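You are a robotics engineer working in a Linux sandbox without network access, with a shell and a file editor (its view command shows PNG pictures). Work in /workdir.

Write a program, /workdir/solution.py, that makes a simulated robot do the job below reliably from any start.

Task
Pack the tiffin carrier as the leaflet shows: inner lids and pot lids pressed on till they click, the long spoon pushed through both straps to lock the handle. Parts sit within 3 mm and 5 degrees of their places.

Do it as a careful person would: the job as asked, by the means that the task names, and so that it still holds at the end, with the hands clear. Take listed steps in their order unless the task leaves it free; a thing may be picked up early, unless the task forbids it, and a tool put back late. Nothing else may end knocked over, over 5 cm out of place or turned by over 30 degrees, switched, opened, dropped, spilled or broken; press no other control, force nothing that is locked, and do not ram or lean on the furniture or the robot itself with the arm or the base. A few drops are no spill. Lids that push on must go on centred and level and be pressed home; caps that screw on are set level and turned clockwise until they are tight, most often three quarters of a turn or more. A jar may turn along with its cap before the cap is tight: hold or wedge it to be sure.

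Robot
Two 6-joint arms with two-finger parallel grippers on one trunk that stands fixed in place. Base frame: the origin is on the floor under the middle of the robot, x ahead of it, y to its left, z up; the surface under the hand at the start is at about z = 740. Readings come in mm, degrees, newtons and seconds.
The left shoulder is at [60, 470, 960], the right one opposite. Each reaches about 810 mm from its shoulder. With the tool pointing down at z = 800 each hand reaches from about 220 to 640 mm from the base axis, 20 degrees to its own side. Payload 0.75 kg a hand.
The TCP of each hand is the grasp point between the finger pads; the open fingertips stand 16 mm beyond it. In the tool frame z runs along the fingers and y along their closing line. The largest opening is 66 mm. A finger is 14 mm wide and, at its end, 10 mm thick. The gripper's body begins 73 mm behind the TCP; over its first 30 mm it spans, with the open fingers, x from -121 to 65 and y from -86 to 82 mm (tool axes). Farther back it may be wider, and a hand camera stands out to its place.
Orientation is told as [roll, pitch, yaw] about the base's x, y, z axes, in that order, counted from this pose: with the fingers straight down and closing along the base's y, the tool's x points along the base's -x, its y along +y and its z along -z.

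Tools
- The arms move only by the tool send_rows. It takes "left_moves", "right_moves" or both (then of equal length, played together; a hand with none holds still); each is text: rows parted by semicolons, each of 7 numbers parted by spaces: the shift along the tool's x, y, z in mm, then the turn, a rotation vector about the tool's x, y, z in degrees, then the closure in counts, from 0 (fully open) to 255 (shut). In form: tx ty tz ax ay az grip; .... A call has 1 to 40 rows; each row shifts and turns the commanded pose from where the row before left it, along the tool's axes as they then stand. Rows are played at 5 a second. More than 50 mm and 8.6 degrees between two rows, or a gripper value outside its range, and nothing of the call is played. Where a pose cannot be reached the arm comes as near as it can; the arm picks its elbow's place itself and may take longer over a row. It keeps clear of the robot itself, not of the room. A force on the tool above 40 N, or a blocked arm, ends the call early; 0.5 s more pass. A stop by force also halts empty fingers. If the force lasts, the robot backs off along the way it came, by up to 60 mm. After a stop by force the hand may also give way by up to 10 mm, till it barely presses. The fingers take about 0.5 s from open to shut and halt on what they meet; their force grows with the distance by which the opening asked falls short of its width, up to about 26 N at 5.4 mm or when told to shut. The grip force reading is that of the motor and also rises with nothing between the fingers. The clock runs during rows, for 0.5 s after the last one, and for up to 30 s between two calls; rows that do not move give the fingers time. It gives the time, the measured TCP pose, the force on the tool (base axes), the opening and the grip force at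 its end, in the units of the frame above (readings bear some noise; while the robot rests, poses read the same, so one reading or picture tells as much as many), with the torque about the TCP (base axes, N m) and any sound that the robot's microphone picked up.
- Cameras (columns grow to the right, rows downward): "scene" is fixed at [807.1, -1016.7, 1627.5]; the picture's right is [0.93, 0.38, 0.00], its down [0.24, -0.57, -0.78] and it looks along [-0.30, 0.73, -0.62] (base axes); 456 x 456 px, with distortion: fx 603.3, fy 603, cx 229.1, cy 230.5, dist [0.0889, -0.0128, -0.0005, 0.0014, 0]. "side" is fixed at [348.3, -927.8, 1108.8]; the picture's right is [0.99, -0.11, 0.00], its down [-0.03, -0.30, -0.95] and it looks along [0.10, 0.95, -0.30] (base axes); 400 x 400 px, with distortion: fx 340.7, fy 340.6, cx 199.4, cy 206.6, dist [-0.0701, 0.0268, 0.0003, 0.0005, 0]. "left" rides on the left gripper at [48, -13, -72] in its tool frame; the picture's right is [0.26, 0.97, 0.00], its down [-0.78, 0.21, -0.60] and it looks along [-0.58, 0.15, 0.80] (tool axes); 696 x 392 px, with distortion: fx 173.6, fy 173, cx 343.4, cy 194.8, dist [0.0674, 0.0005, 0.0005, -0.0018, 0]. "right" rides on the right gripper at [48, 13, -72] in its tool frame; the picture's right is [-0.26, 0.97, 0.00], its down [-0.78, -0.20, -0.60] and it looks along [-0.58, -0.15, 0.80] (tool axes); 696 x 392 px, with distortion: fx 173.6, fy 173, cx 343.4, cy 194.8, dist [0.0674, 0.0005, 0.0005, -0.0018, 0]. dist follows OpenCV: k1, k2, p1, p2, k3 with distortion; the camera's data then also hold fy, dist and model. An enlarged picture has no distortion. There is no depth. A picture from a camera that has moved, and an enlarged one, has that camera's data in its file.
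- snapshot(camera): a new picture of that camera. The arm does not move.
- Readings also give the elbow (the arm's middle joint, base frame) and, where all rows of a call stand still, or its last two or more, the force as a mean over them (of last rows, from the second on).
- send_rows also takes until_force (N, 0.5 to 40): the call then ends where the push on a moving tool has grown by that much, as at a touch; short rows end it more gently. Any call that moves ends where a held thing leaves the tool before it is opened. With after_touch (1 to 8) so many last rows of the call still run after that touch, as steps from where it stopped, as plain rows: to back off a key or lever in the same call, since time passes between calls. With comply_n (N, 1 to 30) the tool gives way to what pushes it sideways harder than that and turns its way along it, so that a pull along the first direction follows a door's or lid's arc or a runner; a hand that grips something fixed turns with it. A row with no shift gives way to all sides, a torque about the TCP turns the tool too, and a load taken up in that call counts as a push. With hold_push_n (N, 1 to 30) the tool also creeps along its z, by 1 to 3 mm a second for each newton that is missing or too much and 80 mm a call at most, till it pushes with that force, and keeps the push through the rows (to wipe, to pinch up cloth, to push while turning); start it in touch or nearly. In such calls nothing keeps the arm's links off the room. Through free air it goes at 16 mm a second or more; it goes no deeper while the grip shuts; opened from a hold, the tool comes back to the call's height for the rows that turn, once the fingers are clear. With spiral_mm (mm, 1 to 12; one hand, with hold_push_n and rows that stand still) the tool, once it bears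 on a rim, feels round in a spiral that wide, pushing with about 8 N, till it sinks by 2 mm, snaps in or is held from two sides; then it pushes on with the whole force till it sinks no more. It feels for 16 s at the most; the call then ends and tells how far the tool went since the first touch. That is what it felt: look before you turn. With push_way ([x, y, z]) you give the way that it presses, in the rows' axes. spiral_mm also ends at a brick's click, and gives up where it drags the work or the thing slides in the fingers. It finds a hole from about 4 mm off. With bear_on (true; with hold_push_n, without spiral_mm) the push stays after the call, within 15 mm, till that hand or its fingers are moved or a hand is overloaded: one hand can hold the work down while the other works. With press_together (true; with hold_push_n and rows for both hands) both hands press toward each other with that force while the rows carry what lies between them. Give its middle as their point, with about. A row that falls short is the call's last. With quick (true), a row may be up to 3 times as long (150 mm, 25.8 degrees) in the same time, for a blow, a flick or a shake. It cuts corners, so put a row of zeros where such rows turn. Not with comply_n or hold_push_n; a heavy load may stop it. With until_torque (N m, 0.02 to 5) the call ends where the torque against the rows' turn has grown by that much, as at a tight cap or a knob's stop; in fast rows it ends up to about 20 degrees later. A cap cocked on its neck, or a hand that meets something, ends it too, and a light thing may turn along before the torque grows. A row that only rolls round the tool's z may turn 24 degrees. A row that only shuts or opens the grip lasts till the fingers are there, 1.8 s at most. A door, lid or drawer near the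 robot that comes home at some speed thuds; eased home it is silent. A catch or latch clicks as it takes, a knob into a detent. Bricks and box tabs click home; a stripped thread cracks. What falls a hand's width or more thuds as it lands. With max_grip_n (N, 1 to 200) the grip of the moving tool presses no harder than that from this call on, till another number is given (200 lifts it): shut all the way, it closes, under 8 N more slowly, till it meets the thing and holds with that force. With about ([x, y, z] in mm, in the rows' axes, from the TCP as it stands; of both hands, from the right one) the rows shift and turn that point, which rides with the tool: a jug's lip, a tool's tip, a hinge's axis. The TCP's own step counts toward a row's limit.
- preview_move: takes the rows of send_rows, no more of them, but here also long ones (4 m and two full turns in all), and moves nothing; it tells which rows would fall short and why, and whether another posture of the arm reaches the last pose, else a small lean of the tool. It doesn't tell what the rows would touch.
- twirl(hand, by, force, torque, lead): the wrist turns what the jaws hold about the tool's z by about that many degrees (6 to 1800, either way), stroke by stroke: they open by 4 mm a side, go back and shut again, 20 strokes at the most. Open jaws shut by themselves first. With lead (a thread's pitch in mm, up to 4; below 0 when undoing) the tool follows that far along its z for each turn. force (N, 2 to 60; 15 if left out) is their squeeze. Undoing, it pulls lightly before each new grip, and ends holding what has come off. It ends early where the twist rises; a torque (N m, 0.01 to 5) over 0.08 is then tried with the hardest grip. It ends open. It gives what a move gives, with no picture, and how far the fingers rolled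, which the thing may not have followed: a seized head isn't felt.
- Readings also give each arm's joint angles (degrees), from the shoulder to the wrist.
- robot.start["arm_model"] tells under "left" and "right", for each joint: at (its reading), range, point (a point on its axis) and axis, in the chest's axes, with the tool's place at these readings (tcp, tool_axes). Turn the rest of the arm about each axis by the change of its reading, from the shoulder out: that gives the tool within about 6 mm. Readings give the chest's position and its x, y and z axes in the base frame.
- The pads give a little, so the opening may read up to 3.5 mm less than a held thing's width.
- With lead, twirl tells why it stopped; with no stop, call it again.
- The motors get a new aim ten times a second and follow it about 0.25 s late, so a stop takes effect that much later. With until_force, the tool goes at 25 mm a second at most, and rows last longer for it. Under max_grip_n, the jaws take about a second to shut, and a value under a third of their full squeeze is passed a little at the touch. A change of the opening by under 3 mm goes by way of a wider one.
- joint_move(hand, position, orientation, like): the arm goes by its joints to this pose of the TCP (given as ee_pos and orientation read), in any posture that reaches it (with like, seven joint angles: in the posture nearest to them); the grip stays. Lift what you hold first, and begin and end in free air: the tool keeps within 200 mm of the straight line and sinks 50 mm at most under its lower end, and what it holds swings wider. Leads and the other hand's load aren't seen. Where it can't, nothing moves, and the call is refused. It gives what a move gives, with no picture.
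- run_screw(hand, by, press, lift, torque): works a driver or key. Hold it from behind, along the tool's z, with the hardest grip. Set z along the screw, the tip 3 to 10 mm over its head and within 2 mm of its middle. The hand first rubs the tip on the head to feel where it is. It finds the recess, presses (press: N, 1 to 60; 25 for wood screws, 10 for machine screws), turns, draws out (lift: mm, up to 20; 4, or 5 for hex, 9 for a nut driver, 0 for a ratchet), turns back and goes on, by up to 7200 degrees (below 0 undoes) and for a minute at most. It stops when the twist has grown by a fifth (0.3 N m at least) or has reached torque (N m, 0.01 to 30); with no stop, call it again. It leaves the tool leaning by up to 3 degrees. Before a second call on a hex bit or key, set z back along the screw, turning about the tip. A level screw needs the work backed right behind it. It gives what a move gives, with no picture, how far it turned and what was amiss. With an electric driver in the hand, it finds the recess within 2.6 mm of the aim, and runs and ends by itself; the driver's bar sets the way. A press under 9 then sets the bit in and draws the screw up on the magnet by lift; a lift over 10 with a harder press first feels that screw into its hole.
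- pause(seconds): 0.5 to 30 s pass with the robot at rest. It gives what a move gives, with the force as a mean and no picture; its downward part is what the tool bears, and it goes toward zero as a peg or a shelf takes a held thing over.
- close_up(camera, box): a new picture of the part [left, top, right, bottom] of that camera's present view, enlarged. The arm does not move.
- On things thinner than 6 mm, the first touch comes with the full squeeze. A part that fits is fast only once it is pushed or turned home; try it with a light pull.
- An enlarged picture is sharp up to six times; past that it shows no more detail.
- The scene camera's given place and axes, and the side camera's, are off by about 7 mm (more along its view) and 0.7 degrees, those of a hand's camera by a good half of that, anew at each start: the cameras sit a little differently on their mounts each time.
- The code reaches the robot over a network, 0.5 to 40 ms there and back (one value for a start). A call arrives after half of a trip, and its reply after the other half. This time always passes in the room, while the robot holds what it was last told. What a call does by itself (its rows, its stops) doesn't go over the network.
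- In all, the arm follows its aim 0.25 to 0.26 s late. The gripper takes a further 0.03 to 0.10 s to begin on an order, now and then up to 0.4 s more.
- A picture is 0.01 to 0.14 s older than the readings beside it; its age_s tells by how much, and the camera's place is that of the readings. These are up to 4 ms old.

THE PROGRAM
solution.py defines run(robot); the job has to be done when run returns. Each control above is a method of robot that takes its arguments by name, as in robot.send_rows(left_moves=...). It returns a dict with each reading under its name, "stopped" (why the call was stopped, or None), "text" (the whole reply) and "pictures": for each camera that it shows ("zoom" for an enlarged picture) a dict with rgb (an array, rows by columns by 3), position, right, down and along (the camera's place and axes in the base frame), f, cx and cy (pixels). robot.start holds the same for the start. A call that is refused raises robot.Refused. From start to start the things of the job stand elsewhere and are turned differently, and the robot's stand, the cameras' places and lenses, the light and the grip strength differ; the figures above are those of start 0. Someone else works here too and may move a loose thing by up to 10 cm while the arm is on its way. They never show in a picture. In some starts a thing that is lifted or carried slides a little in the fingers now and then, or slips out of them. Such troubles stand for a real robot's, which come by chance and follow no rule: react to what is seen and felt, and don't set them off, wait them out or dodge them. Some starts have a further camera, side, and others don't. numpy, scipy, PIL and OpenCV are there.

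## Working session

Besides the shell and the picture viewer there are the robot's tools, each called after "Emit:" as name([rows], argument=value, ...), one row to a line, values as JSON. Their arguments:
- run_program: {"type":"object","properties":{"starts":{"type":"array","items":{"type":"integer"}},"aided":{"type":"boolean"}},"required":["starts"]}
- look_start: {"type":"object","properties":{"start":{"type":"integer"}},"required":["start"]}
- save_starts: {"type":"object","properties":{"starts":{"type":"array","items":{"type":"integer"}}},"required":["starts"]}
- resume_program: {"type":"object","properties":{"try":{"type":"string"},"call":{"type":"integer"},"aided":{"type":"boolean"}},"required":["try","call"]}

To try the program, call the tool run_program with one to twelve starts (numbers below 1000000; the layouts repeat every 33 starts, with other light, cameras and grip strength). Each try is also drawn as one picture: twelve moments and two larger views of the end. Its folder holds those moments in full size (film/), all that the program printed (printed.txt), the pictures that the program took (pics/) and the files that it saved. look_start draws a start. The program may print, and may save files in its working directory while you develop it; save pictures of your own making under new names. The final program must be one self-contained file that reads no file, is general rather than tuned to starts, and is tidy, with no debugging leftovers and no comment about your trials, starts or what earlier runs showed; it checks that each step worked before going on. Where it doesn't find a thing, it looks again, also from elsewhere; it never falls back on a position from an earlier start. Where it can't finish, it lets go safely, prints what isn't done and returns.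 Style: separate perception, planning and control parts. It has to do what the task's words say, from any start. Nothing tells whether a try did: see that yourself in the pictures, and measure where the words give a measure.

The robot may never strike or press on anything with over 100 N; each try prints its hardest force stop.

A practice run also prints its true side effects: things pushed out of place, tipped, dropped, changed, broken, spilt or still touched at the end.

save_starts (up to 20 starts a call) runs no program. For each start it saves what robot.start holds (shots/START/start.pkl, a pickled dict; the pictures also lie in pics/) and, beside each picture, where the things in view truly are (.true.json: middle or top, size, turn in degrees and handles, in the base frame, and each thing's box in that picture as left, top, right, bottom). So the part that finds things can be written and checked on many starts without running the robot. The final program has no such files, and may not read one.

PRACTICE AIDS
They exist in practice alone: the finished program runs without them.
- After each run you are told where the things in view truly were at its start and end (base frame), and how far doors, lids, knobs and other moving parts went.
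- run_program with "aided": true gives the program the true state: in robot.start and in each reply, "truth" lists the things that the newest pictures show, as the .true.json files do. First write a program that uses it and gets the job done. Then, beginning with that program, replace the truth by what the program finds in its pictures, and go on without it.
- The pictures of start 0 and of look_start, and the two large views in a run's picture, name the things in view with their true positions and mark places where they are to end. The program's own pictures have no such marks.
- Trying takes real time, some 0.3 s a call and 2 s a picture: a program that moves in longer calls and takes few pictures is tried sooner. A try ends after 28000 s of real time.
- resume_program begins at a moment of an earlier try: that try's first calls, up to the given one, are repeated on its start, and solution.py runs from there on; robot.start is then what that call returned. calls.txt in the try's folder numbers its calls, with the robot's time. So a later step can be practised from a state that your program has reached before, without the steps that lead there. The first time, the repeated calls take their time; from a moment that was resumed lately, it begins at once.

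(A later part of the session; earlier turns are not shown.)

Emit:
run_program(starts=[330,333,336,338,340,343,346,347,348,350,354,355])

```text
start 330: the program ran to its end; ended at 2027 s after 1320 calls; force stops 0; side effects: none; picture: runs/035_start330/film.png
truly, at the start (base frame, mm): carrier frame middle [415.0, 20.0, 875.0], turned -90.0 degrees; rice tier middle [550.0, -140.0, 777.0], turned -90.0 degrees; dal tier middle [585.0, 168.0, 777.0], turned 100.0 degrees; rasam tier middle [633.0, 373.0, 777.0], turned 9.0 degrees; empty tier middle [400.0, -140.0, 777.0], turned -90.0 degrees; spice powder pot middle [515.0, -255.0, 762.0], turned -90.0 degrees; cashew pot middle [528.0, -404.0, 762.0], turned 162.0 degrees; carrier lid middle [570.0, 20.0, 764.0], turned -90.0 degrees; carrier handle middle [335.0, -280.0, 777.0], turned -90.0 degrees; long spoon middle [312.0, 28.0, 768.0], turned -90.0 degrees; inner lid middle [400.0, 180.0, 758.0], turned -90.0 degrees; inner lid middle [430.0, 393.0, 758.0], turned -3.0 degrees; pot lid middle [377.0, -415.0, 758.0], turned -106.0 degrees; pot lid middle [425.0, -255.0, 760.0], turned -90.0 degrees; spoon rest middle [312.0, 45.0, 760.0], turned -90.0 degrees; blue board middle [460.0, 20.0, 745.0], turned -90.0 degrees
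truly, at the end (base frame, mm): carrier frame middle [415.0, 21.0, 875.0], turned -90.0 degrees; rice tier middle [415.0, 22.0, 781.0], turned -71.0 degrees; dal tier middle [415.0, 22.0, 830.0], turned 81.0 degrees; rasam tier middle [414.0, 22.0, 879.0], turned -43.0 degrees; empty tier middle [414.0, 21.0, 928.0], turned -81.0 degrees; spice powder pot middle [415.0, 46.0, 918.0], turned -76.0 degrees; cashew pot middle [415.0, -6.0, 918.0], turned -124.0 degrees; carrier lid middle [414.0, 20.0, 964.0], turned -55.0 degrees; carrier handle middle [483.0, -165.0, 763.0], turned 50.0 degrees; long spoon middle [312.0, 28.0, 768.0], turned -90.0 degrees; inner lid middle [415.0, 22.0, 843.0], turned -106.0 degrees; inner lid middle [414.0, 22.0, 892.0], turned -43.0 degrees; pot lid middle [415.0, 46.0, 937.0], turned 58.0 degrees; pot lid middle [415.0, -6.0, 937.0], turned -108.0 degrees; orange t-shirt middle [389.0, 612.0, 778.0]
carrier lid: the carrier lid is not where it was
handle: stopped in row 37 (right hand): the held thing left the tool; the commanded pose is now the measured one
handle: the handle was not found
handle: the handle was not found
aborted

start 333: the program ran to its end; ended at 1251 s after 985 calls; force stops 0; side effects: none; picture: runs/035_start333/film.png
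truly, at the start (base frame, mm): carrier frame middle [415.0, 20.0, 875.0], turned -90.0 degrees; rice tier middle [550.0, -140.0, 777.0], turned -90.0 degrees; dal tier middle [550.0, 180.0, 777.0], turned -90.0 degrees; rasam tier middle [587.0, 319.0, 777.0], turned 86.0 degrees; empty tier middle [400.0, -140.0, 777.0], turned -90.0 degrees; spice powder pot middle [515.0, -255.0, 762.0], turned -90.0 degrees; cashew pot middle [517.0, -325.0, 762.0], turned 111.0 degrees; carrier lid middle [570.0, 20.0, 764.0], turned -90.0 degrees; carrier handle middle [335.0, -280.0, 777.0], turned -90.0 degrees; long spoon middle [312.0, 28.0, 768.0], turned -90.0 degrees; inner lid middle [400.0, 180.0, 758.0], turned -90.0 degrees; inner lid middle [337.0, 393.0, 758.0], turned 172.0 degrees; pot lid middle [425.0, -335.0, 760.0], turned -90.0 degrees; pot lid middle [425.0, -255.0, 760.0], turned -90.0 degrees; spoon rest middle [312.0, 45.0, 760.0], turned -90.0 degrees; blue board middle [460.0, 20.0, 745.0], turned -90.0 degrees
truly, at the end (base frame, mm): carrier frame middle [414.0, 21.0, 875.0], turned -91.0 degrees; rice tier middle [414.0, 20.0, 781.0], turned -72.0 degrees; dal tier middle [414.0, 20.0, 830.0], turned -127.0 degrees; rasam tier middle [413.0, 21.0, 879.0], turned 45.0 degrees; empty tier middle [412.0, 21.0, 928.0], turned -81.0 degrees; spice powder pot middle [414.0, 47.0, 918.0], turned -64.0 degrees; cashew pot middle [414.0, -5.0, 918.0], turned 143.0 degrees; carrier lid middle [413.0, 21.0, 964.0], turned -32.0 degrees; carrier handle middle [413.0, 21.0, 1005.0], turned 89.0 degrees; long spoon middle [414.0, -1.0, 983.0], turned -91.0 degrees; inner lid middle [414.0, 20.0, 843.0], turned -114.0 degrees; inner lid middle [413.0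, 21.0, 892.0], turned 132.0 degrees; pot lid middle [414.0, 47.0, 937.0], turned -101.0 degrees; pot lid middle [414.0, -5.0, 937.0], turned -93.0 degrees; orange t-shirt middle [388.0, 612.0, 778.0]
The carrier is packed.

start 336: the program ran to its end; ended at 1353 s after 1103 calls; force stops 0; side effects: none; picture: runs/035_start336/film.png
truly, at the start (base frame, mm): carrier frame middle [465.0, 70.0, 875.0], turned -90.0 degrees; rice tier middle [600.0, -90.0, 777.0], turned -90.0 degrees; dal tier middle [668.0, 228.0, 777.0], turned 94.0 degrees; rasam tier middle [568.0, 373.0, 777.0], turned 95.0 degrees; empty tier middle [450.0, -90.0, 777.0], turned -90.0 degrees; spice powder pot middle [596.0, -209.0, 762.0], turned -163.0 degrees; cashew pot middle [625.0, -312.0, 762.0], turned 25.0 degrees; carrier lid middle [616.0, 90.0, 764.0], turned -91.0 degrees; carrier handle middle [385.0, -230.0, 777.0], turned -90.0 degrees; long spoon middle [362.0, 78.0, 768.0], turned -90.0 degrees; inner lid middle [450.0, 230.0, 758.0], turned -90.0 degrees; inner lid middle [364.0, 426.0, 758.0], turned -60.0 degrees; pot lid middle [477.0, -326.0, 760.0], turned 139.0 degrees; pot lid middle [475.0, -205.0, 760.0], turned -90.0 degrees; orange t-shirt middle [439.0, 662.0, 778.0]; blue plastic basin middle [545.0, 657.0, 765.0], turned -90.0 degrees
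truly, at the end (base frame, mm): carrier frame middle [467.0, 69.0, 875.0], turned -89.0 degrees; rice tier middle [468.0, 69.0, 781.0], turned -77.0 degrees; dal tier middle [468.0, 69.0, 830.0], turned 74.0 degrees; rasam tier middle [468.0, 70.0, 879.0], turned 59.0 degrees; empty tier middle [467.0, 70.0, 928.0], turned -68.0 degrees; spice powder pot middle [465.0, 96.0, 918.0], turned -131.0 degrees; cashew pot middle [467.0, 43.0, 918.0], turned 73.0 degrees; carrier lid middle [468.0, 70.0, 964.0], turned -31.0 degrees; carrier handle middle [467.0, 69.0, 1005.0], turned 92.0 degrees; long spoon middle [467.0, 47.0, 984.0], turned -88.0 degrees; inner lid middle [468.0, 69.0, 843.0], turned -109.0 degrees; inner lid middle [468.0, 70.0, 892.0], turned -108.0 degrees; pot lid middle [465.0, 96.0, 937.0], turned -120.0 degrees; pot lid middle [467.0, 43.0, 937.0], turned -89.0 degrees
The carrier is packed.

start 338: the program ran to its end; ended at 1431 s after 952 calls; force stops 0; side effects: none; picture: runs/035_start338/film.png
truly, at the start (base frame, mm): carrier frame middle [415.0, -80.0, 875.0], turned -90.0 degrees; rice tier middle [550.0, -240.0, 777.0], turned -90.0 degrees; dal tier middle [606.0, 73.0, 777.0], turned 143.0 degrees; rasam tier middle [550.0, 275.0, 777.0], turned 47.0 degrees; empty tier middle [400.0, -240.0, 777.0], turned -90.0 degrees; spice powder pot middle [540.0, -348.0, 762.0], turned 150.0 degrees; cashew pot middle [611.0, -507.0, 762.0], turned 72.0 degrees; carrier lid middle [570.0, -80.0, 764.0], turned -90.0 degrees; carrier handle middle [335.0, -380.0, 777.0], turned -90.0 degrees; long spoon middle [312.0, -72.0, 768.0], turned -90.0 degrees; inner lid middle [401.0, 110.0, 758.0], turned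 -95.0 degrees; inner lid middle [345.0, 273.0, 758.0], turned -27.0 degrees; pot lid middle [466.0, -500.0, 760.0], turned -49.0 degrees; pot lid middle [429.0, -344.0, 760.0], turned 7.0 degrees; spoon rest middle [312.0, -55.0, 760.0], turned -90.0 degrees; blue board middle [460.0, -80.0, 745.0], turned -90.0 degrees
truly, at the end (base frame, mm): carrier frame middle [421.0, -92.0, 875.0], turned -88.0 degrees; rice tier middle [421.0, -93.0, 781.0], turned -57.0 degrees; dal tier middle [422.0, -93.0, 830.0], turned 164.0 degrees; rasam tier middle [421.0, -93.0, 879.0], turned -21.0 degrees; empty tier middle [421.0, -92.0, 928.0], turned -108.0 degrees; spice powder pot middle [420.0, -66.0, 918.0], turned 169.0 degrees; cashew pot middle [422.0, -118.0, 918.0], turned 116.0 degrees; carrier lid middle [420.0, -93.0, 964.0], turned -165.0 degrees; carrier handle middle [420.0, -93.0, 1005.0], turned -87.0 degrees; long spoon middle [422.0, -117.0, 983.0], turned -87.0 degrees; inner lid middle [422.0, -93.0, 843.0], turned -113.0 degrees; inner lid middle [421.0, -93.0, 892.0], turned -46.0 degrees; pot lid middle [420.0, -66.0, 937.0], turned -28.0 degrees; pot lid middle [422.0, -118.0, 937.0], turned 42.0 degrees; orange t-shirt middle [388.0, 512.0, 778.0]
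dal tier's inner lid: the inner lid is not where it was
The carrier is packed.

start 340: the program ran to its end; ended at 990 s after 833 calls; force stops 0; side effects: none; picture: runs/035_start340/film.png
truly, at the start (base frame, mm): carrier frame middle [465.0, -30.0, 875.0], turned -90.0 degrees; rice tier middle [616.0, -194.0, 777.0], turned -77.0 degrees; dal tier middle [590.0, 129.0, 777.0], turned 163.0 degrees; rasam tier middle [663.0, 293.0, 777.0], turned -5.0 degrees; empty tier middle [450.0, -190.0, 777.0], turned -90.0 degrees; spice powder pot middle [589.0, -307.0, 762.0], turned 173.0 degrees; cashew pot middle [560.0, -474.0, 758.0], turned -128.0 degrees; carrier lid middle [626.0, -37.0, 764.0], turned -169.0 degrees; carrier handle middle [338.0, -323.0, 777.0], turned 106.0 degrees; long spoon middle [362.0, -22.0, 768.0], turned -90.0 degrees; inner lid middle [450.0, 130.0, 758.0], turned -90.0 degrees; inner lid middle [449.0, 319.0, 758.0], turned 55.0 degrees; pot lid middle [478.0, -399.0, 760.0], turned -160.0 degrees; pot lid middle [475.0, -305.0, 760.0], turned -90.0 degrees; spoon rest middle [362.0, -5.0, 760.0], turned -90.0 degrees; blue board middle [510.0, -30.0, 745.0], turned -90.0 degrees
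truly, at the end (base frame, mm): carrier frame middle [465.0, -30.0, 875.0], turned -90.0 degrees; rice tier middle [466.0, -29.0, 781.0], turned -57.0 degrees; dal tier middle [465.0, -29.0, 830.0], turned -157.0 degrees; rasam tier middle [464.0, -28.0, 879.0], turned -44.0 degrees; empty tier middle [464.0, -28.0, 928.0], turned -80.0 degrees; spice powder pot middle [464.0, -2.0, 918.0], turned -128.0 degrees; cashew pot middle [465.0, -56.0, 918.0], turned -56.0 degrees; carrier lid middle [464.0, -29.0, 964.0], turned 140.0 degrees; carrier handle middle [465.0, -29.0, 1005.0], turned -89.0 degrees; long spoon middle [466.0, -53.0, 983.0], turned -90.0 degrees; inner lid middle [465.0, -29.0, 843.0], turned -99.0 degrees; inner lid middle [464.0, -28.0, 892.0], turned -3.0 degrees; pot lid middle [464.0, -2.0, 937.0], turned -162.0 degrees; pot lid middle [465.0, -56.0, 937.0], turned -76.0 degrees; orange t-shirt middle [439.0, 562.0, 778.0]
The carrier is packed.

start 343: the program ran to its end; ended at 1378 s after 966 calls; force stops 0; side effects: none; picture: runs/035_start343/film.png
truly, at the start (base frame, mm): carrier frame middle [415.0, 70.0, 875.0], turned -90.0 degrees; rice tier middle [566.0, -131.0, 777.0], turned 115.0 degrees; dal tier middle [627.0, 211.0, 777.0], turned -167.0 degrees; rasam tier middle [629.0, 419.0, 777.0], turned 122.0 degrees; empty tier middle [400.0, -90.0, 777.0], turned -90.0 degrees; spice powder pot middle [289.0, -110.0, 762.0], turned 62.0 degrees; cashew pot middle [411.0, -319.0, 762.0], turned -88.0 degrees; carrier lid middle [570.0, 70.0, 764.0], turned -90.0 degrees; carrier handle middle [313.0, -277.0, 777.0], turned -57.0 degrees; long spoon middle [312.0, 78.0, 768.0], turned -90.0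 degrees; inner lid middle [421.0, 228.0, 758.0], turned 159.0 degrees; inner lid middle [308.0, 394.0, 758.0], turned -117.0 degrees; pot lid middle [491.0, -369.0, 757.0], turned 155.0 degrees; pot lid middle [417.0, -194.0, 760.0], turned -63.0 degrees; spoon rest middle [312.0, 95.0, 760.0], turned -90.0 degrees; blue board middle [460.0, 70.0, 745.0], turned -90.0 degrees
truly, at the end (base frame, mm): carrier frame middle [416.0, 69.0, 875.0], turned -88.0 degrees; rice tier middle [416.0, 68.0, 781.0], turned 83.0 degrees; dal tier middle [416.0, 69.0, 830.0], turned 173.0 degrees; rasam tier middle [415.0, 69.0, 879.0], turned 74.0 degrees; empty tier middle [416.0, 69.0, 928.0], turned -74.0 degrees; spice powder pot middle [414.0, 96.0, 918.0], turned 118.0 degrees; cashew pot middle [415.0, 41.0, 918.0], turned -127.0 degrees; carrier lid middle [415.0, 68.0, 964.0], turned -139.0 degrees; carrier handle middle [416.0, 68.0, 1005.0], turned 92.0 degrees; long spoon middle [416.0, 43.0, 984.0], turned -87.0 degrees; inner lid middle [416.0, 69.0, 843.0], turned 150.0 degrees; inner lid middle [415.0, 69.0, 892.0], turned -141.0 degrees; pot lid middle [414.0, 96.0, 937.0], turned -81.0 degrees; pot lid middle [415.0, 41.0, 937.0], turned -170.0 degrees
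carrier lid: something has been moved
spoon: stopped in row 2 (right hand): the held thing left the tool; the commanded pose is now the measured one
The carrier is packed.

start 346: the program ran to its end; ended at 1326 s after 1123 calls; force stops 0; side effects: none; picture: runs/035_start346/film.png
truly, at the start (base frame, mm): carrier frame middle [415.0, 20.0, 875.0], turned -90.0 degrees; rice tier middle [550.0, -140.0, 777.0], turned -90.0 degrees; dal tier middle [652.0, 155.0, 775.0], turned 175.0 degrees; rasam tier middle [633.0, 362.0, 777.0], turned -25.0 degrees; empty tier middle [400.0, -140.0, 777.0], turned -90.0 degrees; spice powder pot middle [510.0, -245.0, 762.0], turned -162.0 degrees; cashew pot middle [386.0, -420.0, 759.0], turned -151.0 degrees; carrier lid middle [570.0, 20.0, 764.0], turned -90.0 degrees; carrier handle middle [335.0, -280.0, 777.0], turned -90.0 degrees; long spoon middle [312.0, 28.0, 768.0], turned -90.0 degrees; inner lid middle [400.0, 180.0, 758.0], turned -90.0 degrees; inner lid middle [445.0, 341.0, 758.0], turned -86.0 degrees; pot lid middle [425.0, -335.0, 760.0], turned -90.0 degrees; pot lid middle [425.0, -255.0, 760.0], turned -90.0 degrees; spoon rest middle [312.0, 45.0, 760.0], turned -90.0 degrees; blue board middle [460.0, 20.0, 745.0], turned -90.0 degrees
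truly, at the end (base frame, mm): carrier frame middle [415.0, 21.0, 875.0], turned -90.0 degrees; rice tier middle [415.0, 21.0, 781.0], turned -69.0 degrees; dal tier middle [415.0, 21.0, 830.0], turned -139.0 degrees; rasam tier middle [415.0, 21.0, 879.0], turned -75.0 degrees; empty tier middle [414.0, 21.0, 928.0], turned -79.0 degrees; spice powder pot middle [414.0, 46.0, 918.0], turned -136.0 degrees; cashew pot middle [415.0, -6.0, 918.0], turned -35.0 degrees; carrier lid middle [414.0, 20.0, 964.0], turned -33.0 degrees; carrier handle middle [415.0, 21.0, 1005.0], turned 91.0 degrees; long spoon middle [415.0, -3.0, 983.0], turned -91.0 degrees; inner lid middle [415.0, 21.0, 843.0], turned -89.0 degrees; inner lid middle [415.0, 21.0, 892.0], turned -126.0 degrees; pot lid middle [414.0, 46.0, 937.0], turned -99.0 degrees; pot lid middle [415.0, -6.0, 937.0], turned -105.0 degrees; orange t-shirt middle [388.0, 612.0, 778.0]
The carrier is packed.

start 347: the program ran to its end; ended at 1499 s after 1018 calls; force stops 0; side effects: none; picture: runs/035_start347/film.png
truly, at the start (base frame, mm): carrier frame middle [415.0, 70.0, 875.0], turned -90.0 degrees; rice tier middle [550.0, -90.0, 777.0], turned -90.0 degrees; dal tier middle [550.0, 230.0, 777.0], turned -90.0 degrees; rasam tier middle [548.0, 414.0, 777.0], turned 30.0 degrees; empty tier middle [400.0, -90.0, 777.0], turned -90.0 degrees; spice powder pot middle [574.0, -203.0, 762.0], turned 92.0 degrees; cashew pot middle [412.0, -355.0, 762.0], turned -35.0 degrees; carrier lid middle [570.0, 70.0, 764.0], turned -90.0 degrees; carrier handle middle [335.0, -230.0, 777.0], turned -90.0 degrees; long spoon middle [312.0, 78.0, 768.0], turned -90.0 degrees; inner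 lid middle [400.0, 230.0, 758.0], turned -90.0 degrees; inner lid middle [352.0, 395.0, 758.0], turned 10.0 degrees; pot lid middle [425.0, -285.0, 760.0], turned -90.0 degrees; pot lid middle [425.0, -205.0, 760.0], turned -90.0 degrees; spoon rest middle [312.0, 95.0, 760.0], turned -90.0 degrees; blue board middle [460.0, 70.0, 745.0], turned -90.0 degrees
truly, at the end (base frame, mm): carrier frame middle [415.0, 64.0, 875.0], turned -87.0 degrees; rice tier middle [415.0, 64.0, 781.0], turned 178.0 degrees; dal tier middle [414.0, 64.0, 830.0], turned -117.0 degrees; rasam tier middle [414.0, 63.0, 879.0], turned -17.0 degrees; empty tier middle [414.0, 64.0, 928.0], turned -74.0 degrees; spice powder pot middle [412.0, 90.0, 918.0], turned 165.0 degrees; cashew pot middle [415.0, 36.0, 918.0], turned -6.0 degrees; carrier lid middle [414.0, 65.0, 964.0], turned -31.0 degrees; carrier handle middle [414.0, 65.0, 1005.0], turned 93.0 degrees; long spoon middle [415.0, 43.0, 983.0], turned -87.0 degrees; inner lid middle [414.0, 64.0, 843.0], turned -107.0 degrees; inner lid middle [414.0, 63.0, 892.0], turned -28.0 degrees; pot lid middle [412.0, 90.0, 937.0], turned 23.0 degrees; pot lid middle [415.0, 36.0, 937.0], turned -74.0 degrees
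rice tier: the rice tier is not where it was
The carrier is packed.

start 348: the program ran to its end; ended at 1109 s after 869 calls; force stops 0; side effects: none; picture: runs/035_start348/film.png
truly, at the start (base frame, mm): carrier frame middle [415.0, -30.0, 875.0], turned -90.0 degrees; rice tier middle [550.0, -190.0, 777.0], turned -90.0 degrees; dal tier middle [550.0, 130.0, 777.0], turned -90.0 degrees; rasam tier middle [559.0, 309.0, 777.0], turned -131.0 degrees; empty tier middle [400.0, -190.0, 777.0], turned -90.0 degrees; spice powder pot middle [605.0, -323.0, 762.0], turned 134.0 degrees; cashew pot middle [534.0, -409.0, 762.0], turned 112.0 degrees; carrier lid middle [570.0, -30.0, 764.0], turned -90.0 degrees; carrier handle middle [335.0, -330.0, 777.0], turned -90.0 degrees; long spoon middle [312.0, -22.0, 768.0], turned -90.0 degrees; inner lid middle [400.0, 130.0, 758.0], turned -90.0 degrees; inner lid middle [329.0, 348.0, 758.0], turned 172.0 degrees; pot lid middle [447.0, -440.0, 760.0], turned 33.0 degrees; pot lid middle [425.0, -305.0, 760.0], turned -90.0 degrees; spoon rest middle [312.0, -5.0, 760.0], turned -90.0 degrees; blue board middle [460.0, -30.0, 745.0], turned -90.0 degrees
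truly, at the end (base frame, mm): carrier frame middle [415.0, -33.0, 875.0], turned -92.0 degrees; rice tier middle [415.0, -33.0, 781.0], turned -9.0 degrees; dal tier middle [414.0, -32.0, 830.0], turned -120.0 degrees; rasam tier middle [415.0, -32.0, 879.0], turned 170.0 degrees; empty tier middle [415.0, -32.0, 928.0], turned -91.0 degrees; spice powder pot middle [416.0, -6.0, 918.0], turned 126.0 degrees; cashew pot middle [414.0, -59.0, 918.0], turned 156.0 degrees; carrier lid middle [415.0, -32.0, 964.0], turned -154.0 degrees; carrier handle middle [415.0, -32.0, 1005.0], turned -92.0 degrees; long spoon middle [413.0, -57.0, 983.0], turned -92.0 degrees; inner lid middle [414.0, -32.0, 843.0], turned -100.0 degrees; inner lid middle [415.0, -32.0, 892.0], turned 105.0 degrees; pot lid middle [416.0, -6.0, 937.0], turned 21.0 degrees; pot lid middle [414.0, -59.0, 937.0], turned -91.0 degrees; orange t-shirt middle [389.0, 562.0, 778.0]
rice tier: the rice tier is not in the fingers
rice tier: stopped in row 1 (right hand): the held thing left the tool; the commanded pose is now the measured one
The carrier is packed.

start 350: the program ran to its end; ended at 1152 s after 918 calls; force stops 0; side effects: none; picture: runs/035_start350/film.png
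truly, at the start (base frame, mm): carrier frame middle [415.0, 20.0, 875.0], turned -90.0 degrees; rice tier middle [550.0, -140.0, 777.0], turned -90.0 degrees; dal tier middle [550.0, 180.0, 777.0], turned -90.0 degrees; rasam tier middle [654.0, 334.0, 774.0], turned -70.0 degrees; empty tier middle [400.0, -140.0, 777.0], turned -90.0 degrees; spice powder pot middle [495.0, -251.0, 762.0], turned -23.0 degrees; cashew pot middle [609.0, -344.0, 762.0], turned 44.0 degrees; carrier lid middle [570.0, 20.0, 764.0], turned -90.0 degrees; carrier handle middle [335.0, -280.0, 777.0], turned -90.0 degrees; long spoon middle [312.0, 28.0, 768.0], turned -90.0 degrees; inner lid middle [400.0, 180.0, 758.0], turned -90.0 degrees; inner lid middle [490.0, 330.0, 758.0], turned 159.0 degrees; pot lid middle [505.0, -398.0, 760.0], turned -110.0 degrees; pot lid middle [407.0, -322.0, 760.0], turned -6.0 degrees; spoon rest middle [312.0, 45.0, 760.0], turned -90.0 degrees; blue board middle [460.0, 20.0, 745.0], turned -90.0 degrees
truly, at the end (base frame, mm): carrier frame middle [415.0, 20.0, 875.0], turned -90.0 degrees; rice tier middle [416.0, 20.0, 781.0], turned -71.0 degrees; dal tier middle [416.0, 20.0, 830.0], turned -121.0 degrees; rasam tier middle [415.0, 20.0, 879.0], turned -69.0 degrees; empty tier middle [414.0, 20.0, 928.0], turned -78.0 degrees; spice powder pot middle [415.0, 47.0, 918.0], turned -4.0 degrees; cashew pot middle [415.0, -6.0, 918.0], turned 89.0 degrees; carrier lid middle [414.0, 21.0, 964.0], turned -30.0 degrees; carrier handle middle [415.0, 21.0, 1005.0], turned 90.0 degrees; long spoon middle [416.0, -2.0, 983.0], turned -90.0 degrees; inner lid middle [416.0, 20.0, 843.0], turned -100.0 degrees; inner lid middle [415.0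, 20.0, 892.0], turned 119.0 degrees; pot lid middle [415.0, 47.0, 937.0], turned -105.0 degrees; pot lid middle [415.0, -6.0, 937.0], turned -26.0 degrees; orange t-shirt middle [389.0, 612.0, 778.0]
The carrier is packed.

start 354: the program ran to its end; ended at 1424 s after 1108 calls; force stops 0; side effects: none; picture: runs/035_start354/film.png
truly, at the start (base frame, mm): carrier frame middle [415.0, 20.0, 875.0], turned -90.0 degrees; rice tier middle [550.0, -140.0, 777.0], turned -90.0 degrees; dal tier middle [474.0, 183.0, 777.0], turned -96.0 degrees; rasam tier middle [582.0, 337.0, 777.0], turned -177.0 degrees; empty tier middle [400.0, -140.0, 777.0], turned -90.0 degrees; spice powder pot middle [462.0, -312.0, 762.0], turned -14.0 degrees; cashew pot middle [590.0, -253.0, 762.0], turned -108.0 degrees; carrier lid middle [571.0, 0.0, 764.0], turned 2.0 degrees; carrier handle middle [296.0, -266.0, 777.0], turned -84.0 degrees; long spoon middle [312.0, 28.0, 768.0], turned -90.0 degrees; inner lid middle [311.0, 224.0, 758.0], turned -10.0 degrees; inner lid middle [308.0, 366.0, 758.0], turned 18.0 degrees; pot lid middle [560.0, -417.0, 758.0], turned -116.0 degrees; pot lid middle [378.0, -295.0, 760.0], turned 126.0 degrees; spoon rest middle [312.0, 45.0, 760.0], turned -90.0 degrees; blue board middle [460.0, 20.0, 745.0], turned -90.0 degrees
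truly, at the end (base frame, mm): carrier frame middle [415.0, 20.0, 875.0], turned -90.0 degrees; rice tier middle [416.0, 20.0, 781.0], turned -69.0 degrees; dal tier middle [415.0, 20.0, 830.0], turned -76.0 degrees; rasam tier middle [415.0, 21.0, 879.0], turned 143.0 degrees; empty tier middle [414.0, 21.0, 928.0], turned -79.0 degrees; spice powder pot middle [415.0, 47.0, 918.0], turned -2.0 degrees; cashew pot middle [415.0, -6.0, 918.0], turned -85.0 degrees; carrier lid middle [414.0, 21.0, 964.0], turned -50.0 degrees; carrier handle middle [415.0, 21.0, 1005.0], turned 91.0 degrees; long spoon middle [415.0, -1.0, 983.0], turned -89.0 degrees; inner lid middle [415.0, 20.0, 843.0], turned -70.0 degrees; inner lid middle [415.0, 21.0, 892.0], turned -11.0 degrees; pot lid middle [415.0, 47.0, 937.0], turned 14.0 degrees; pot lid middle [415.0, -6.0, 937.0], turned 126.0 degrees; orange t-shirt middle [389.0, 612.0, 778.0]
spice pot: stopped in row 9 (right hand): the held thing left the tool; the commanded pose is now the measured one
The carrier is packed.

start 355: the program ran to its end; ended at 1222 s after 936 calls; force stops 0; side effects: none; picture: runs/035_start355/film.png
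truly, at the start (base frame, mm): carrier frame middle [415.0, 20.0, 875.0], turned -90.0 degrees; rice tier middle [550.0, -140.0, 777.0], turned -90.0 degrees; dal tier middle [607.0, 180.0, 777.0], turned 93.0 degrees; rasam tier middle [597.0, 373.0, 777.0], turned 112.0 degrees; empty tier middle [400.0, -140.0, 777.0], turned -90.0 degrees; spice powder pot middle [594.0, -246.0, 762.0], turned -168.0 degrees; cashew pot middle [587.0, -403.0, 762.0], turned -162.0 degrees; carrier lid middle [570.0, 20.0, 764.0], turned -90.0 degrees; carrier handle middle [318.0, -294.0, 777.0], turned -78.0 degrees; long spoon middle [312.0, 28.0, 768.0], turned -90.0 degrees; inner lid middle [419.0, 194.0, 758.0], turned -113.0 degrees; inner lid middle [368.0, 346.0, 758.0], turned 13.0 degrees; pot lid middle [432.0, -367.0, 760.0], turned -132.0 degrees; pot lid middle [425.0, -255.0, 760.0], turned -90.0 degrees; spoon rest middle [312.0, 45.0, 760.0], turned -90.0 degrees; blue board middle [460.0, 20.0, 745.0], turned -90.0 degrees
truly, at the end (base frame, mm): carrier frame middle [414.0, 21.0, 875.0], turned -90.0 degrees; rice tier middle [415.0, 21.0, 781.0], turned -70.0 degrees; dal tier middle [415.0, 20.0, 830.0], turned 51.0 degrees; rasam tier middle [414.0, 20.0, 879.0], turned 64.0 degrees; empty tier middle [414.0, 21.0, 928.0], turned -80.0 degrees; spice powder pot middle [414.0, 47.0, 918.0], turned -122.0 degrees; cashew pot middle [414.0, -7.0, 918.0], turned -109.0 degrees; carrier lid middle [415.0, 21.0, 964.0], turned -32.0 degrees; carrier handle middle [415.0, 21.0, 1005.0], turned 90.0 degrees; long spoon middle [413.0, -2.0, 983.0], turned -92.0 degrees; inner lid middle [415.0, 20.0, 843.0], turned -132.0 degrees; inner lid middle [414.0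, 20.0, 892.0], turned -16.0 degrees; pot lid middle [414.0, 47.0, 937.0], turned -132.0 degrees; pot lid middle [414.0, -7.0, 937.0], turned -91.0 degrees
dal tier: the dal tier is not where it was
rasam tier: the rasam tier is not in the fingers
rasam tier: stopped in row 1 (left hand): the held thing left the tool; the commanded pose is now the measured one
The carrier is packed.
```

```bash
cd /workdir; for s in 338 343; do echo == $s; awk '/pick spoon/{f=1} f' runs/035_start$s/log.txt | cut -c1-210; done
```

```text
== 338
[833 1317] == pick spoon right rating 23 tilt 40 heading 87>97 
[845 1337]      glide (0.9 0.1 -1.1)
[846 1338]    grasp: seen-survey (0.2 -1.2 2.0) tool err (0.3 -0.9 1.0) width 26.9 134/94 268/94
[849 1340]    lifted hand(-0.5 -0.3 -0.3)(1.2 -0.2 0.2) lean 10.2 w 26.9 119/97
[849 1340]      route 48 high 18
[854 1346]    align* (3.5 -172.4 1.5)  hand(0.2 0.2 -0.2)(-0.8 -0.3 0.1) lean 0.5 fr (421.7 -98.4 753.0) 0.2 -88.0 W5 W8 FAIL579/52 266/81 =275/82
[856 1351]      glide (0.2 0.0 0.2)
[860 1351]    align* (5.6 -155.8 0.8)  hand(0.7 -0.1 0.0)(-0.2 -0.2 -0.1) lean 0.5 fr (421.8 -98.5 752.6) 0.3 -88.0 W2 W3 FAIL559/59 300/80 =308/81
[867 1358]      glide (0.3 -0.1 1.9)
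[870 1358]      carrier went 0.0
[872 1360]      glide (-0.5 0.0 -0.4)
[875 1360]      carrier went 0.0
[876 1361]      glide (-0.8 0.3 -0.8)
[879 1361]      carrier went 0.0
[881 1363]      glide (1.1 -0.1 -2.1)
[884 1363]      carrier went 0.0
[886 1368]      glide (1.1 1.0 -0.4)
[890 1368]    align* (1.4 -33.8 0.1)  hand(0.0 0.0 0.0)(0.0 0.0 -0.0) lean 0.2 fr (422.0 -98.7 751.4) 0.3 -89.0 W2 W1 515/60 FAIL269/54 =265/65
[897 1374]      glide (0.6 0.5 -0.0)
[900 1374]      carrier went 0.0
[902 1376]      glide (0.5 -1.9 -0.1)
[905 1376]      carrier went 0.0
[906 1377]      glide (-1.0 0.7 -0.1)
[909 1377]      carrier went 0.0
[911 1380]      glide (0.0 1.0 1.1)
[918 1383]    inspect False stack  | (-3.1 2.8 -0.2) 8.3  W1 W6 611/79 FAIL329/59 =312/60
[918 1383] == pick spoon right rating 32 tilt 1 heading 89>92 again
[926 1395]    inspect False stack  | (-3.4 2.9 -0.4) 8.5  546/65 W3 W4 626/70 315/63 =304/63
[931 1402]      glide (-0.8 0.6 -0.3)
[932 1403]    grasp: seen-survey (-0.9 -0.2 -0.2) tool err (-0.8 0.6 0.2) width 26.9 
[934 1406]      glide (1.8 -2.5 1.2)
[941 1409]    inspect True stack  | (1.0 0.4 -1.3) 9.2  W3 W6 666/73 244/65 =266/62
[941 1409] == pick spoon right rating 32 tilt 0 heading 93>92 again
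[949 1421]    inspect True stack  | (-1.1 0.4 -4.4) 11.0  556/65 W4 W4 645/74 187/65 =216/67
[952 1431] end cpu 441
== 343
[818 1192] == pick spoon right rating 24 tilt 39 heading 87>96 
[830 1210]      glide (-0.5 0.3 0.2)
[831 1211]    grasp: seen-survey (-0.2 0.0 2.3) tool err (-1.4 -0.4 1.0) width 27.3 134/96 268/94
[834 1214]    lifted hand(-0.9 0.1 -0.1)(0.8 -0.1 -0.3) lean 10.8 w 27.3 120/90
[834 1214]      route 40 high 18
[839 1219]    align* (2.0 -171.7 0.2)  hand(-0.4 0.3 -0.6)(-0.1 -0.1 0.1) lean 0.9 fr (410.0 69.5 751.9) 0.3 -89.7 W2 WFAIL15 500/69 345/61 =339/72
[841 1223]      glide (1.2 -0.4 -0.4)
[845 1223]    align* (5.0 -155.4 -0.8)  hand(-0.6 0.1 -0.2)(0.4 -0.0 0.1) lean 0.6 fr (409.8 68.9 751.8) 0.4 -89.7 W3 WFAIL1 537/74 345/73 =314/76
[852 1228]      glide (-0.2 -0.3 -0.3)
[855 1228]      carrier went 0.0
[857 1230]      glide (-0.7 0.9 -0.2)
[860 1230]      carrier went 0.5
[861 1231]      glide (0.1 1.0 0.9)
[864 1231]      carrier went 0.0
[866 1233]      glide (0.3 1.0 0.6)
[869 1233]      carrier went 0.0
[871 1238]      glide (0.7 0.2 -0.2)
[875 1238]    align* (2.0 -34.8 -0.6)  hand(0.0 0.0 -0.0)(0.0 0.0 -0.0) lean 0.4 fr (409.2 70.6 752.1) 0.4 -89.5 W3 WFAIL3 498/78 201/62 =201/69
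[882 1244]      glide (0.3 0.1 0.7)
[885 1244]      carrier went 0.0
[887 1246]      glide (-0.7 0.5 0.4)
[890 1246]      carrier went 0.0
[891 1247]    !! stopped in row 2 (right hand): the held thing left the tool; the commanded pose is now the measured one None
[891 1247]    MISHAP stopped in row 2 (right hand): the held thing left the tool; the commanded pose is now the measured one  q (43.1 21.0 82.7 32.2 48.5 -66.3) first (43.2 21.1 83.1 32.3 47.8 -66.8) last (43.4
[892 1248]      bear 0 (0.3 0.9 0.1) F (-1.3 -1.9 0.1)
[893 1249]      bear 0 (1.3 1.9 5.1) F (-2.0 -4.4 10.7)
[932 1316] survey missing [] board (454.9 72.1) l(0.2 -0.3 1.0 0.2 0.7 0.1)(2.3 0.1 -0.1) r(-0.5 -0.3 0.6 1.8 0.5 -0.2)(-1.1 -1.7 1.2)
[932 1316]     rasam tier(410.3 72.8 854.0) dal tier(410.6 71.8 805.0) rice tier(410.7 70.0 756.0) empty tier(410.7 72.8 903.0) dal tier's inner lid(406.6 81.5 828.5)^3 rasam tier's inner lid(408.8 86.2 880.8)^
[932 1316] == pick spoon right rating 30 tilt 34 heading 104>91 again
[940 1345]    inspect False stack  | (3.2 1.7 -3.8) 83.9  3267/69 382/70 W5 WFAIL3 711/72 FAIL169/53 =178/62
[945 1351]      glide (0.4 -0.4 0.5)
[946 1352]    grasp: seen-survey (-3.8 2.4 3.2) tool err (-1.0 -0.0 -0.4) width 5.9 
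[948 1354]      glide (0.1 -1.5 -1.7)
[955 1358]    inspect True stack  | (1.0 -0.4 -2.8) 89.8  W4 W3 657/80 FAIL250/57 =FAIL249/58
[955 1358] == pick spoon right rating 31 tilt 29 heading 92>92 again
[963 1369]    inspect True stack  | (1.1 -0.2 -2.5) 90.0  499/82 W2 WFAIL3 706/76 FAIL117/51 =FAIL122/51
[966 1378] end cpu 395
```

```bash
cd /workdir; awk '/pick handle/{f=1} f' runs/035_start330/log.txt | cut -c1-230 | head -20; head -16 runs/035_start348/log.txt | cut -c1-230;  grep -n -B6 -A8 "rasam tier is not in" runs/035_start355/log.txt | cut -c1-230
```

```text
[993 1280] == pick handle right rating 27 tilt 36 heading -79>100 
[1005 1301]      glide (0.6 0.1 -0.2)
[1006 1302]    grasp: seen-survey (0.0 -1.2 -0.7) tool err (-0.1 0.7 0.4) width 15.0 258/78 496/80
[1009 1304]    lifted hand(0.9 -0.3 -0.9)(0.1 -1.3 -1.0) lean 1.1 w 15.0 118/92
[1009 1304]      route 62 high 36
[1010 1315]    !! stopped in row 37 (right hand): the held thing left the tool; the commanded pose is now the measured one thud
[1010 1315]    MISHAP stopped in row 37 (right hand): the held thing left the tool; the commanded pose is now the measured one  q (51.2 13.6 78.8 -22.9 57.7 -10.5) first (37.4 34.2 92.4 -1.5 90.2 123.6) last (52.6 11.0 79.5 -7.6 5
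[1116 1540] survey missing ['handle'] board (462.6 16.0) l(0.5 -0.4 0.1 -2.8 -1.4 -1.4)(0.4 -1.3 -0.1) r(-0.3 -0.1 0.3 -0.6 0.3 -3.7)(-0.7 4.6 -0.4)
[1116 1540]     rasam tier(416.1 17.7 854.0) dal tier(417.1 17.4 805.0) rice tier(417.8 18.1 756.0) empty tier(415.7 16.8 903.0) rasam tier's inner lid(419.3 6.3 903.6)^2 dal tier's inner lid(415.7 3.8 855.9)^2 frame(417.6 17.6 75
[1116 1540]    MISHAP the handle was not found 2084/79 4643/79 4053/76
[1218 1785] survey missing ['handle'] board (462.6 16.0) l(0.5 -0.4 0.1 -2.8 -1.4 -1.4)(0.4 -1.3 -0.1) r(-0.3 -0.1 0.3 -0.6 0.3 -3.7)(-0.7 4.6 -0.4)
[1218 1785]     rasam tier(416.0 17.7 853.8) dal tier(417.0 17.5 804.8) rice tier(417.6 18.2 755.8) empty tier(415.7 16.8 902.8) rasam tier's inner lid(419.3 6.3 903.5)^2 dal tier's inner lid(415.6 3.8 855.8)^2 frame(417.3 17.8 75
[1218 1785]    MISHAP the handle was not found 2064/79 4615/78 4020/76
[1320 2027] survey missing ['handle'] board (462.6 16.0) l(0.5 -0.4 0.1 -2.8 -1.4 -1.4)(0.4 -1.3 -0.1) r(-0.3 -0.1 0.3 -0.6 0.3 -3.7)(-0.7 4.6 -0.4)
[1320 2027]     rasam tier(416.0 17.6 853.8) dal tier(417.0 17.3 804.8) rice tier(417.7 18.0 755.8) empty tier(415.7 16.8 902.8) rasam tier's inner lid(419.3 6.2 903.5)^2 dal tier's inner lid(415.6 3.7 855.8)^2 frame(417.4 17.5 75
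[1320 2027]    MISHAP the handle was not found 2085/77 4647/78 4036/77
[1320 2027] end cpu 548
[37 65] survey missing [] board (465.2 -27.8) l(0.3 -0.3 0.4 -0.0 -1.0 3.1)(-3.1 3.4 -8.5) r(-0.3 -0.3 -0.0 1.4 -1.5 -0.6)(1.0 4.1 -0.7)
[37 65]     rasam tier(563.2 311.8 750.9) dal tier(554.3 132.9 751.4) rice tier(554.8 -187.3 751.4) empty tier(405.2 -188.0 751.1) carrier lid(575.0 -27.0 751.9) inner lid(332.1 350.4 752.2) inner lid(403.9 132.4 752.3) frame(419.
[37 65] == pick rice tier right rating 29 tilt 1 heading 80>90 
[48 114]      glide (-1.0 0.4 -0.1)
[49 115]    grasp: seen-survey (0.2 0.2 0.3) tool err (0.4 0.7 0.1) width 2.7 153/95 290/95
[50 116]      lag 23 (34.2 45.9 67.0 -1.2 70.6 -45.4) (-0.1 -2.2 -0.3 -0.4 -0.2 -0.2)
[51 118]    MISHAP the rice tier is not in the fingers 
[52 119]    !! stopped in row 1 (right hand): the held thing left the tool; the commanded pose is now the measured one None
[52 119]    MISHAP stopped in row 1 (right hand): the held thing left the tool; the commanded pose is now the measured one  q (34.2 42.2 65.5 -1.3 73.9 -45.4) first (34.2 41.3 65.7 -1.6 73.4 -45.5) last (34.2 41.3 65.7 -1.6 73.4 -
[89 181] survey missing [] board (465.2 -27.8) l(0.3 -0.3 0.4 -0.0 -1.0 3.1)(-3.1 3.4 -8.5) r(-0.3 -0.3 -0.0 1.4 -1.5 -0.6)(1.0 4.1 -0.7)
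[89 181]     frame(419.9 -27.3 751.3) rasam tier(563.8 311.7 750.5) dal tier(554.5 132.8 751.2) rice tier(541.5 -183.3 750.8) empty tier(405.5 -187.8 750.2) carrier lid(575.0 -27.1 751.8) inner lid(403.9 132.2 751.8) inner lid(332
[89 181] == pick rice tier right rating 29 tilt 8 heading 20>90 
[99 219]      glide (0.6 0.3 -0.4)
[100 220]    grasp: seen-survey (0.8 0.2 0.9) tool err (-1.6 -0.9 0.6) width 2.6 1526/82 147/99 281/98
[102 223]      lag 24 (37.4 48.4 56.4 -4.3 70.4 18.0) (-0.1 -1.9 -0.9 -0.3 0.7 -0.2)
[103 223]    lifted hand(7.3 3.2 -0.2)(0.3 0.1 7.1) lean 0.1 w 2.6 89/91
45-[209 342]    !! None snap
46-[209 342]      bear 5 (0.3 0.7 1.4) F (-1.9 3.7 11.4)
47-[217 346]    inspect True stack  | (-0.3 0.4 1.0) 0.0  W3 WFAIL3 249/94 118/98 =118/99
48-[217 346] == pick rasam tier left rating 30 tilt 9 heading -40>-90 
49-[229 368]      glide (1.0 0.1 0.3)
50-[230 369]    grasp: seen-survey (-1.0 0.3 0.7) tool err (-0.5 0.9 -0.1) width 2.4 144/100 277/98
51:[232 372]    MISHAP the rasam tier is not in the fingers 
52-[233 373]    !! stopped in row 1 (left hand): the held thing left the tool; the commanded pose is now the measured one None
53-[233 373]    MISHAP stopped in row 1 (left hand): the held thing left the tool; the commanded pose is now the measured one  q (-13.1 36.5 76.4 -6.7 60.9 28.1) first (-13.0 35.7 76.5 -5.8 60.5 27.8) last (-13.0 35.7 76.5 -5.8 60
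54-[270 435] survey missing [] board (467.6 18.8) l(-0.9 0.0 0.4 2.7 -3.2 -0.5)(-3.8 4.2 3.9) r(0.9 0.6 -0.6 -3.4 -1.8 -2.3)(0.3 -1.6 -5.9)
55-[270 435]     rice tier(422.6 18.8 755.0) frame(421.9 18.9 751.0) dal tier(422.4 19.3 804.0) dal tier's inner lid(422.5 19.3 835.0) rasam tier(605.8 363.9 750.4) empty tier(407.1 -141.4 751.2) carrier lid(577.9 18.4 751.2) inne
56-[270 435] == pick rasam tier left rating 30 tilt 23 heading 0>-41 
57-[280 476]      glide (-0.4 -0.3 0.3)
58-[281 477]    grasp: seen-survey (-2.0 1.1 0.9) tool err (-0.6 0.1 -0.4) width 2.2 2195/80 147/98 279/97
59-[284 480]    lifted hand(3.2 -1.9 -1.5)(-1.0 0.4 -3.4) lean 1.0 w 2.2 94/81
```

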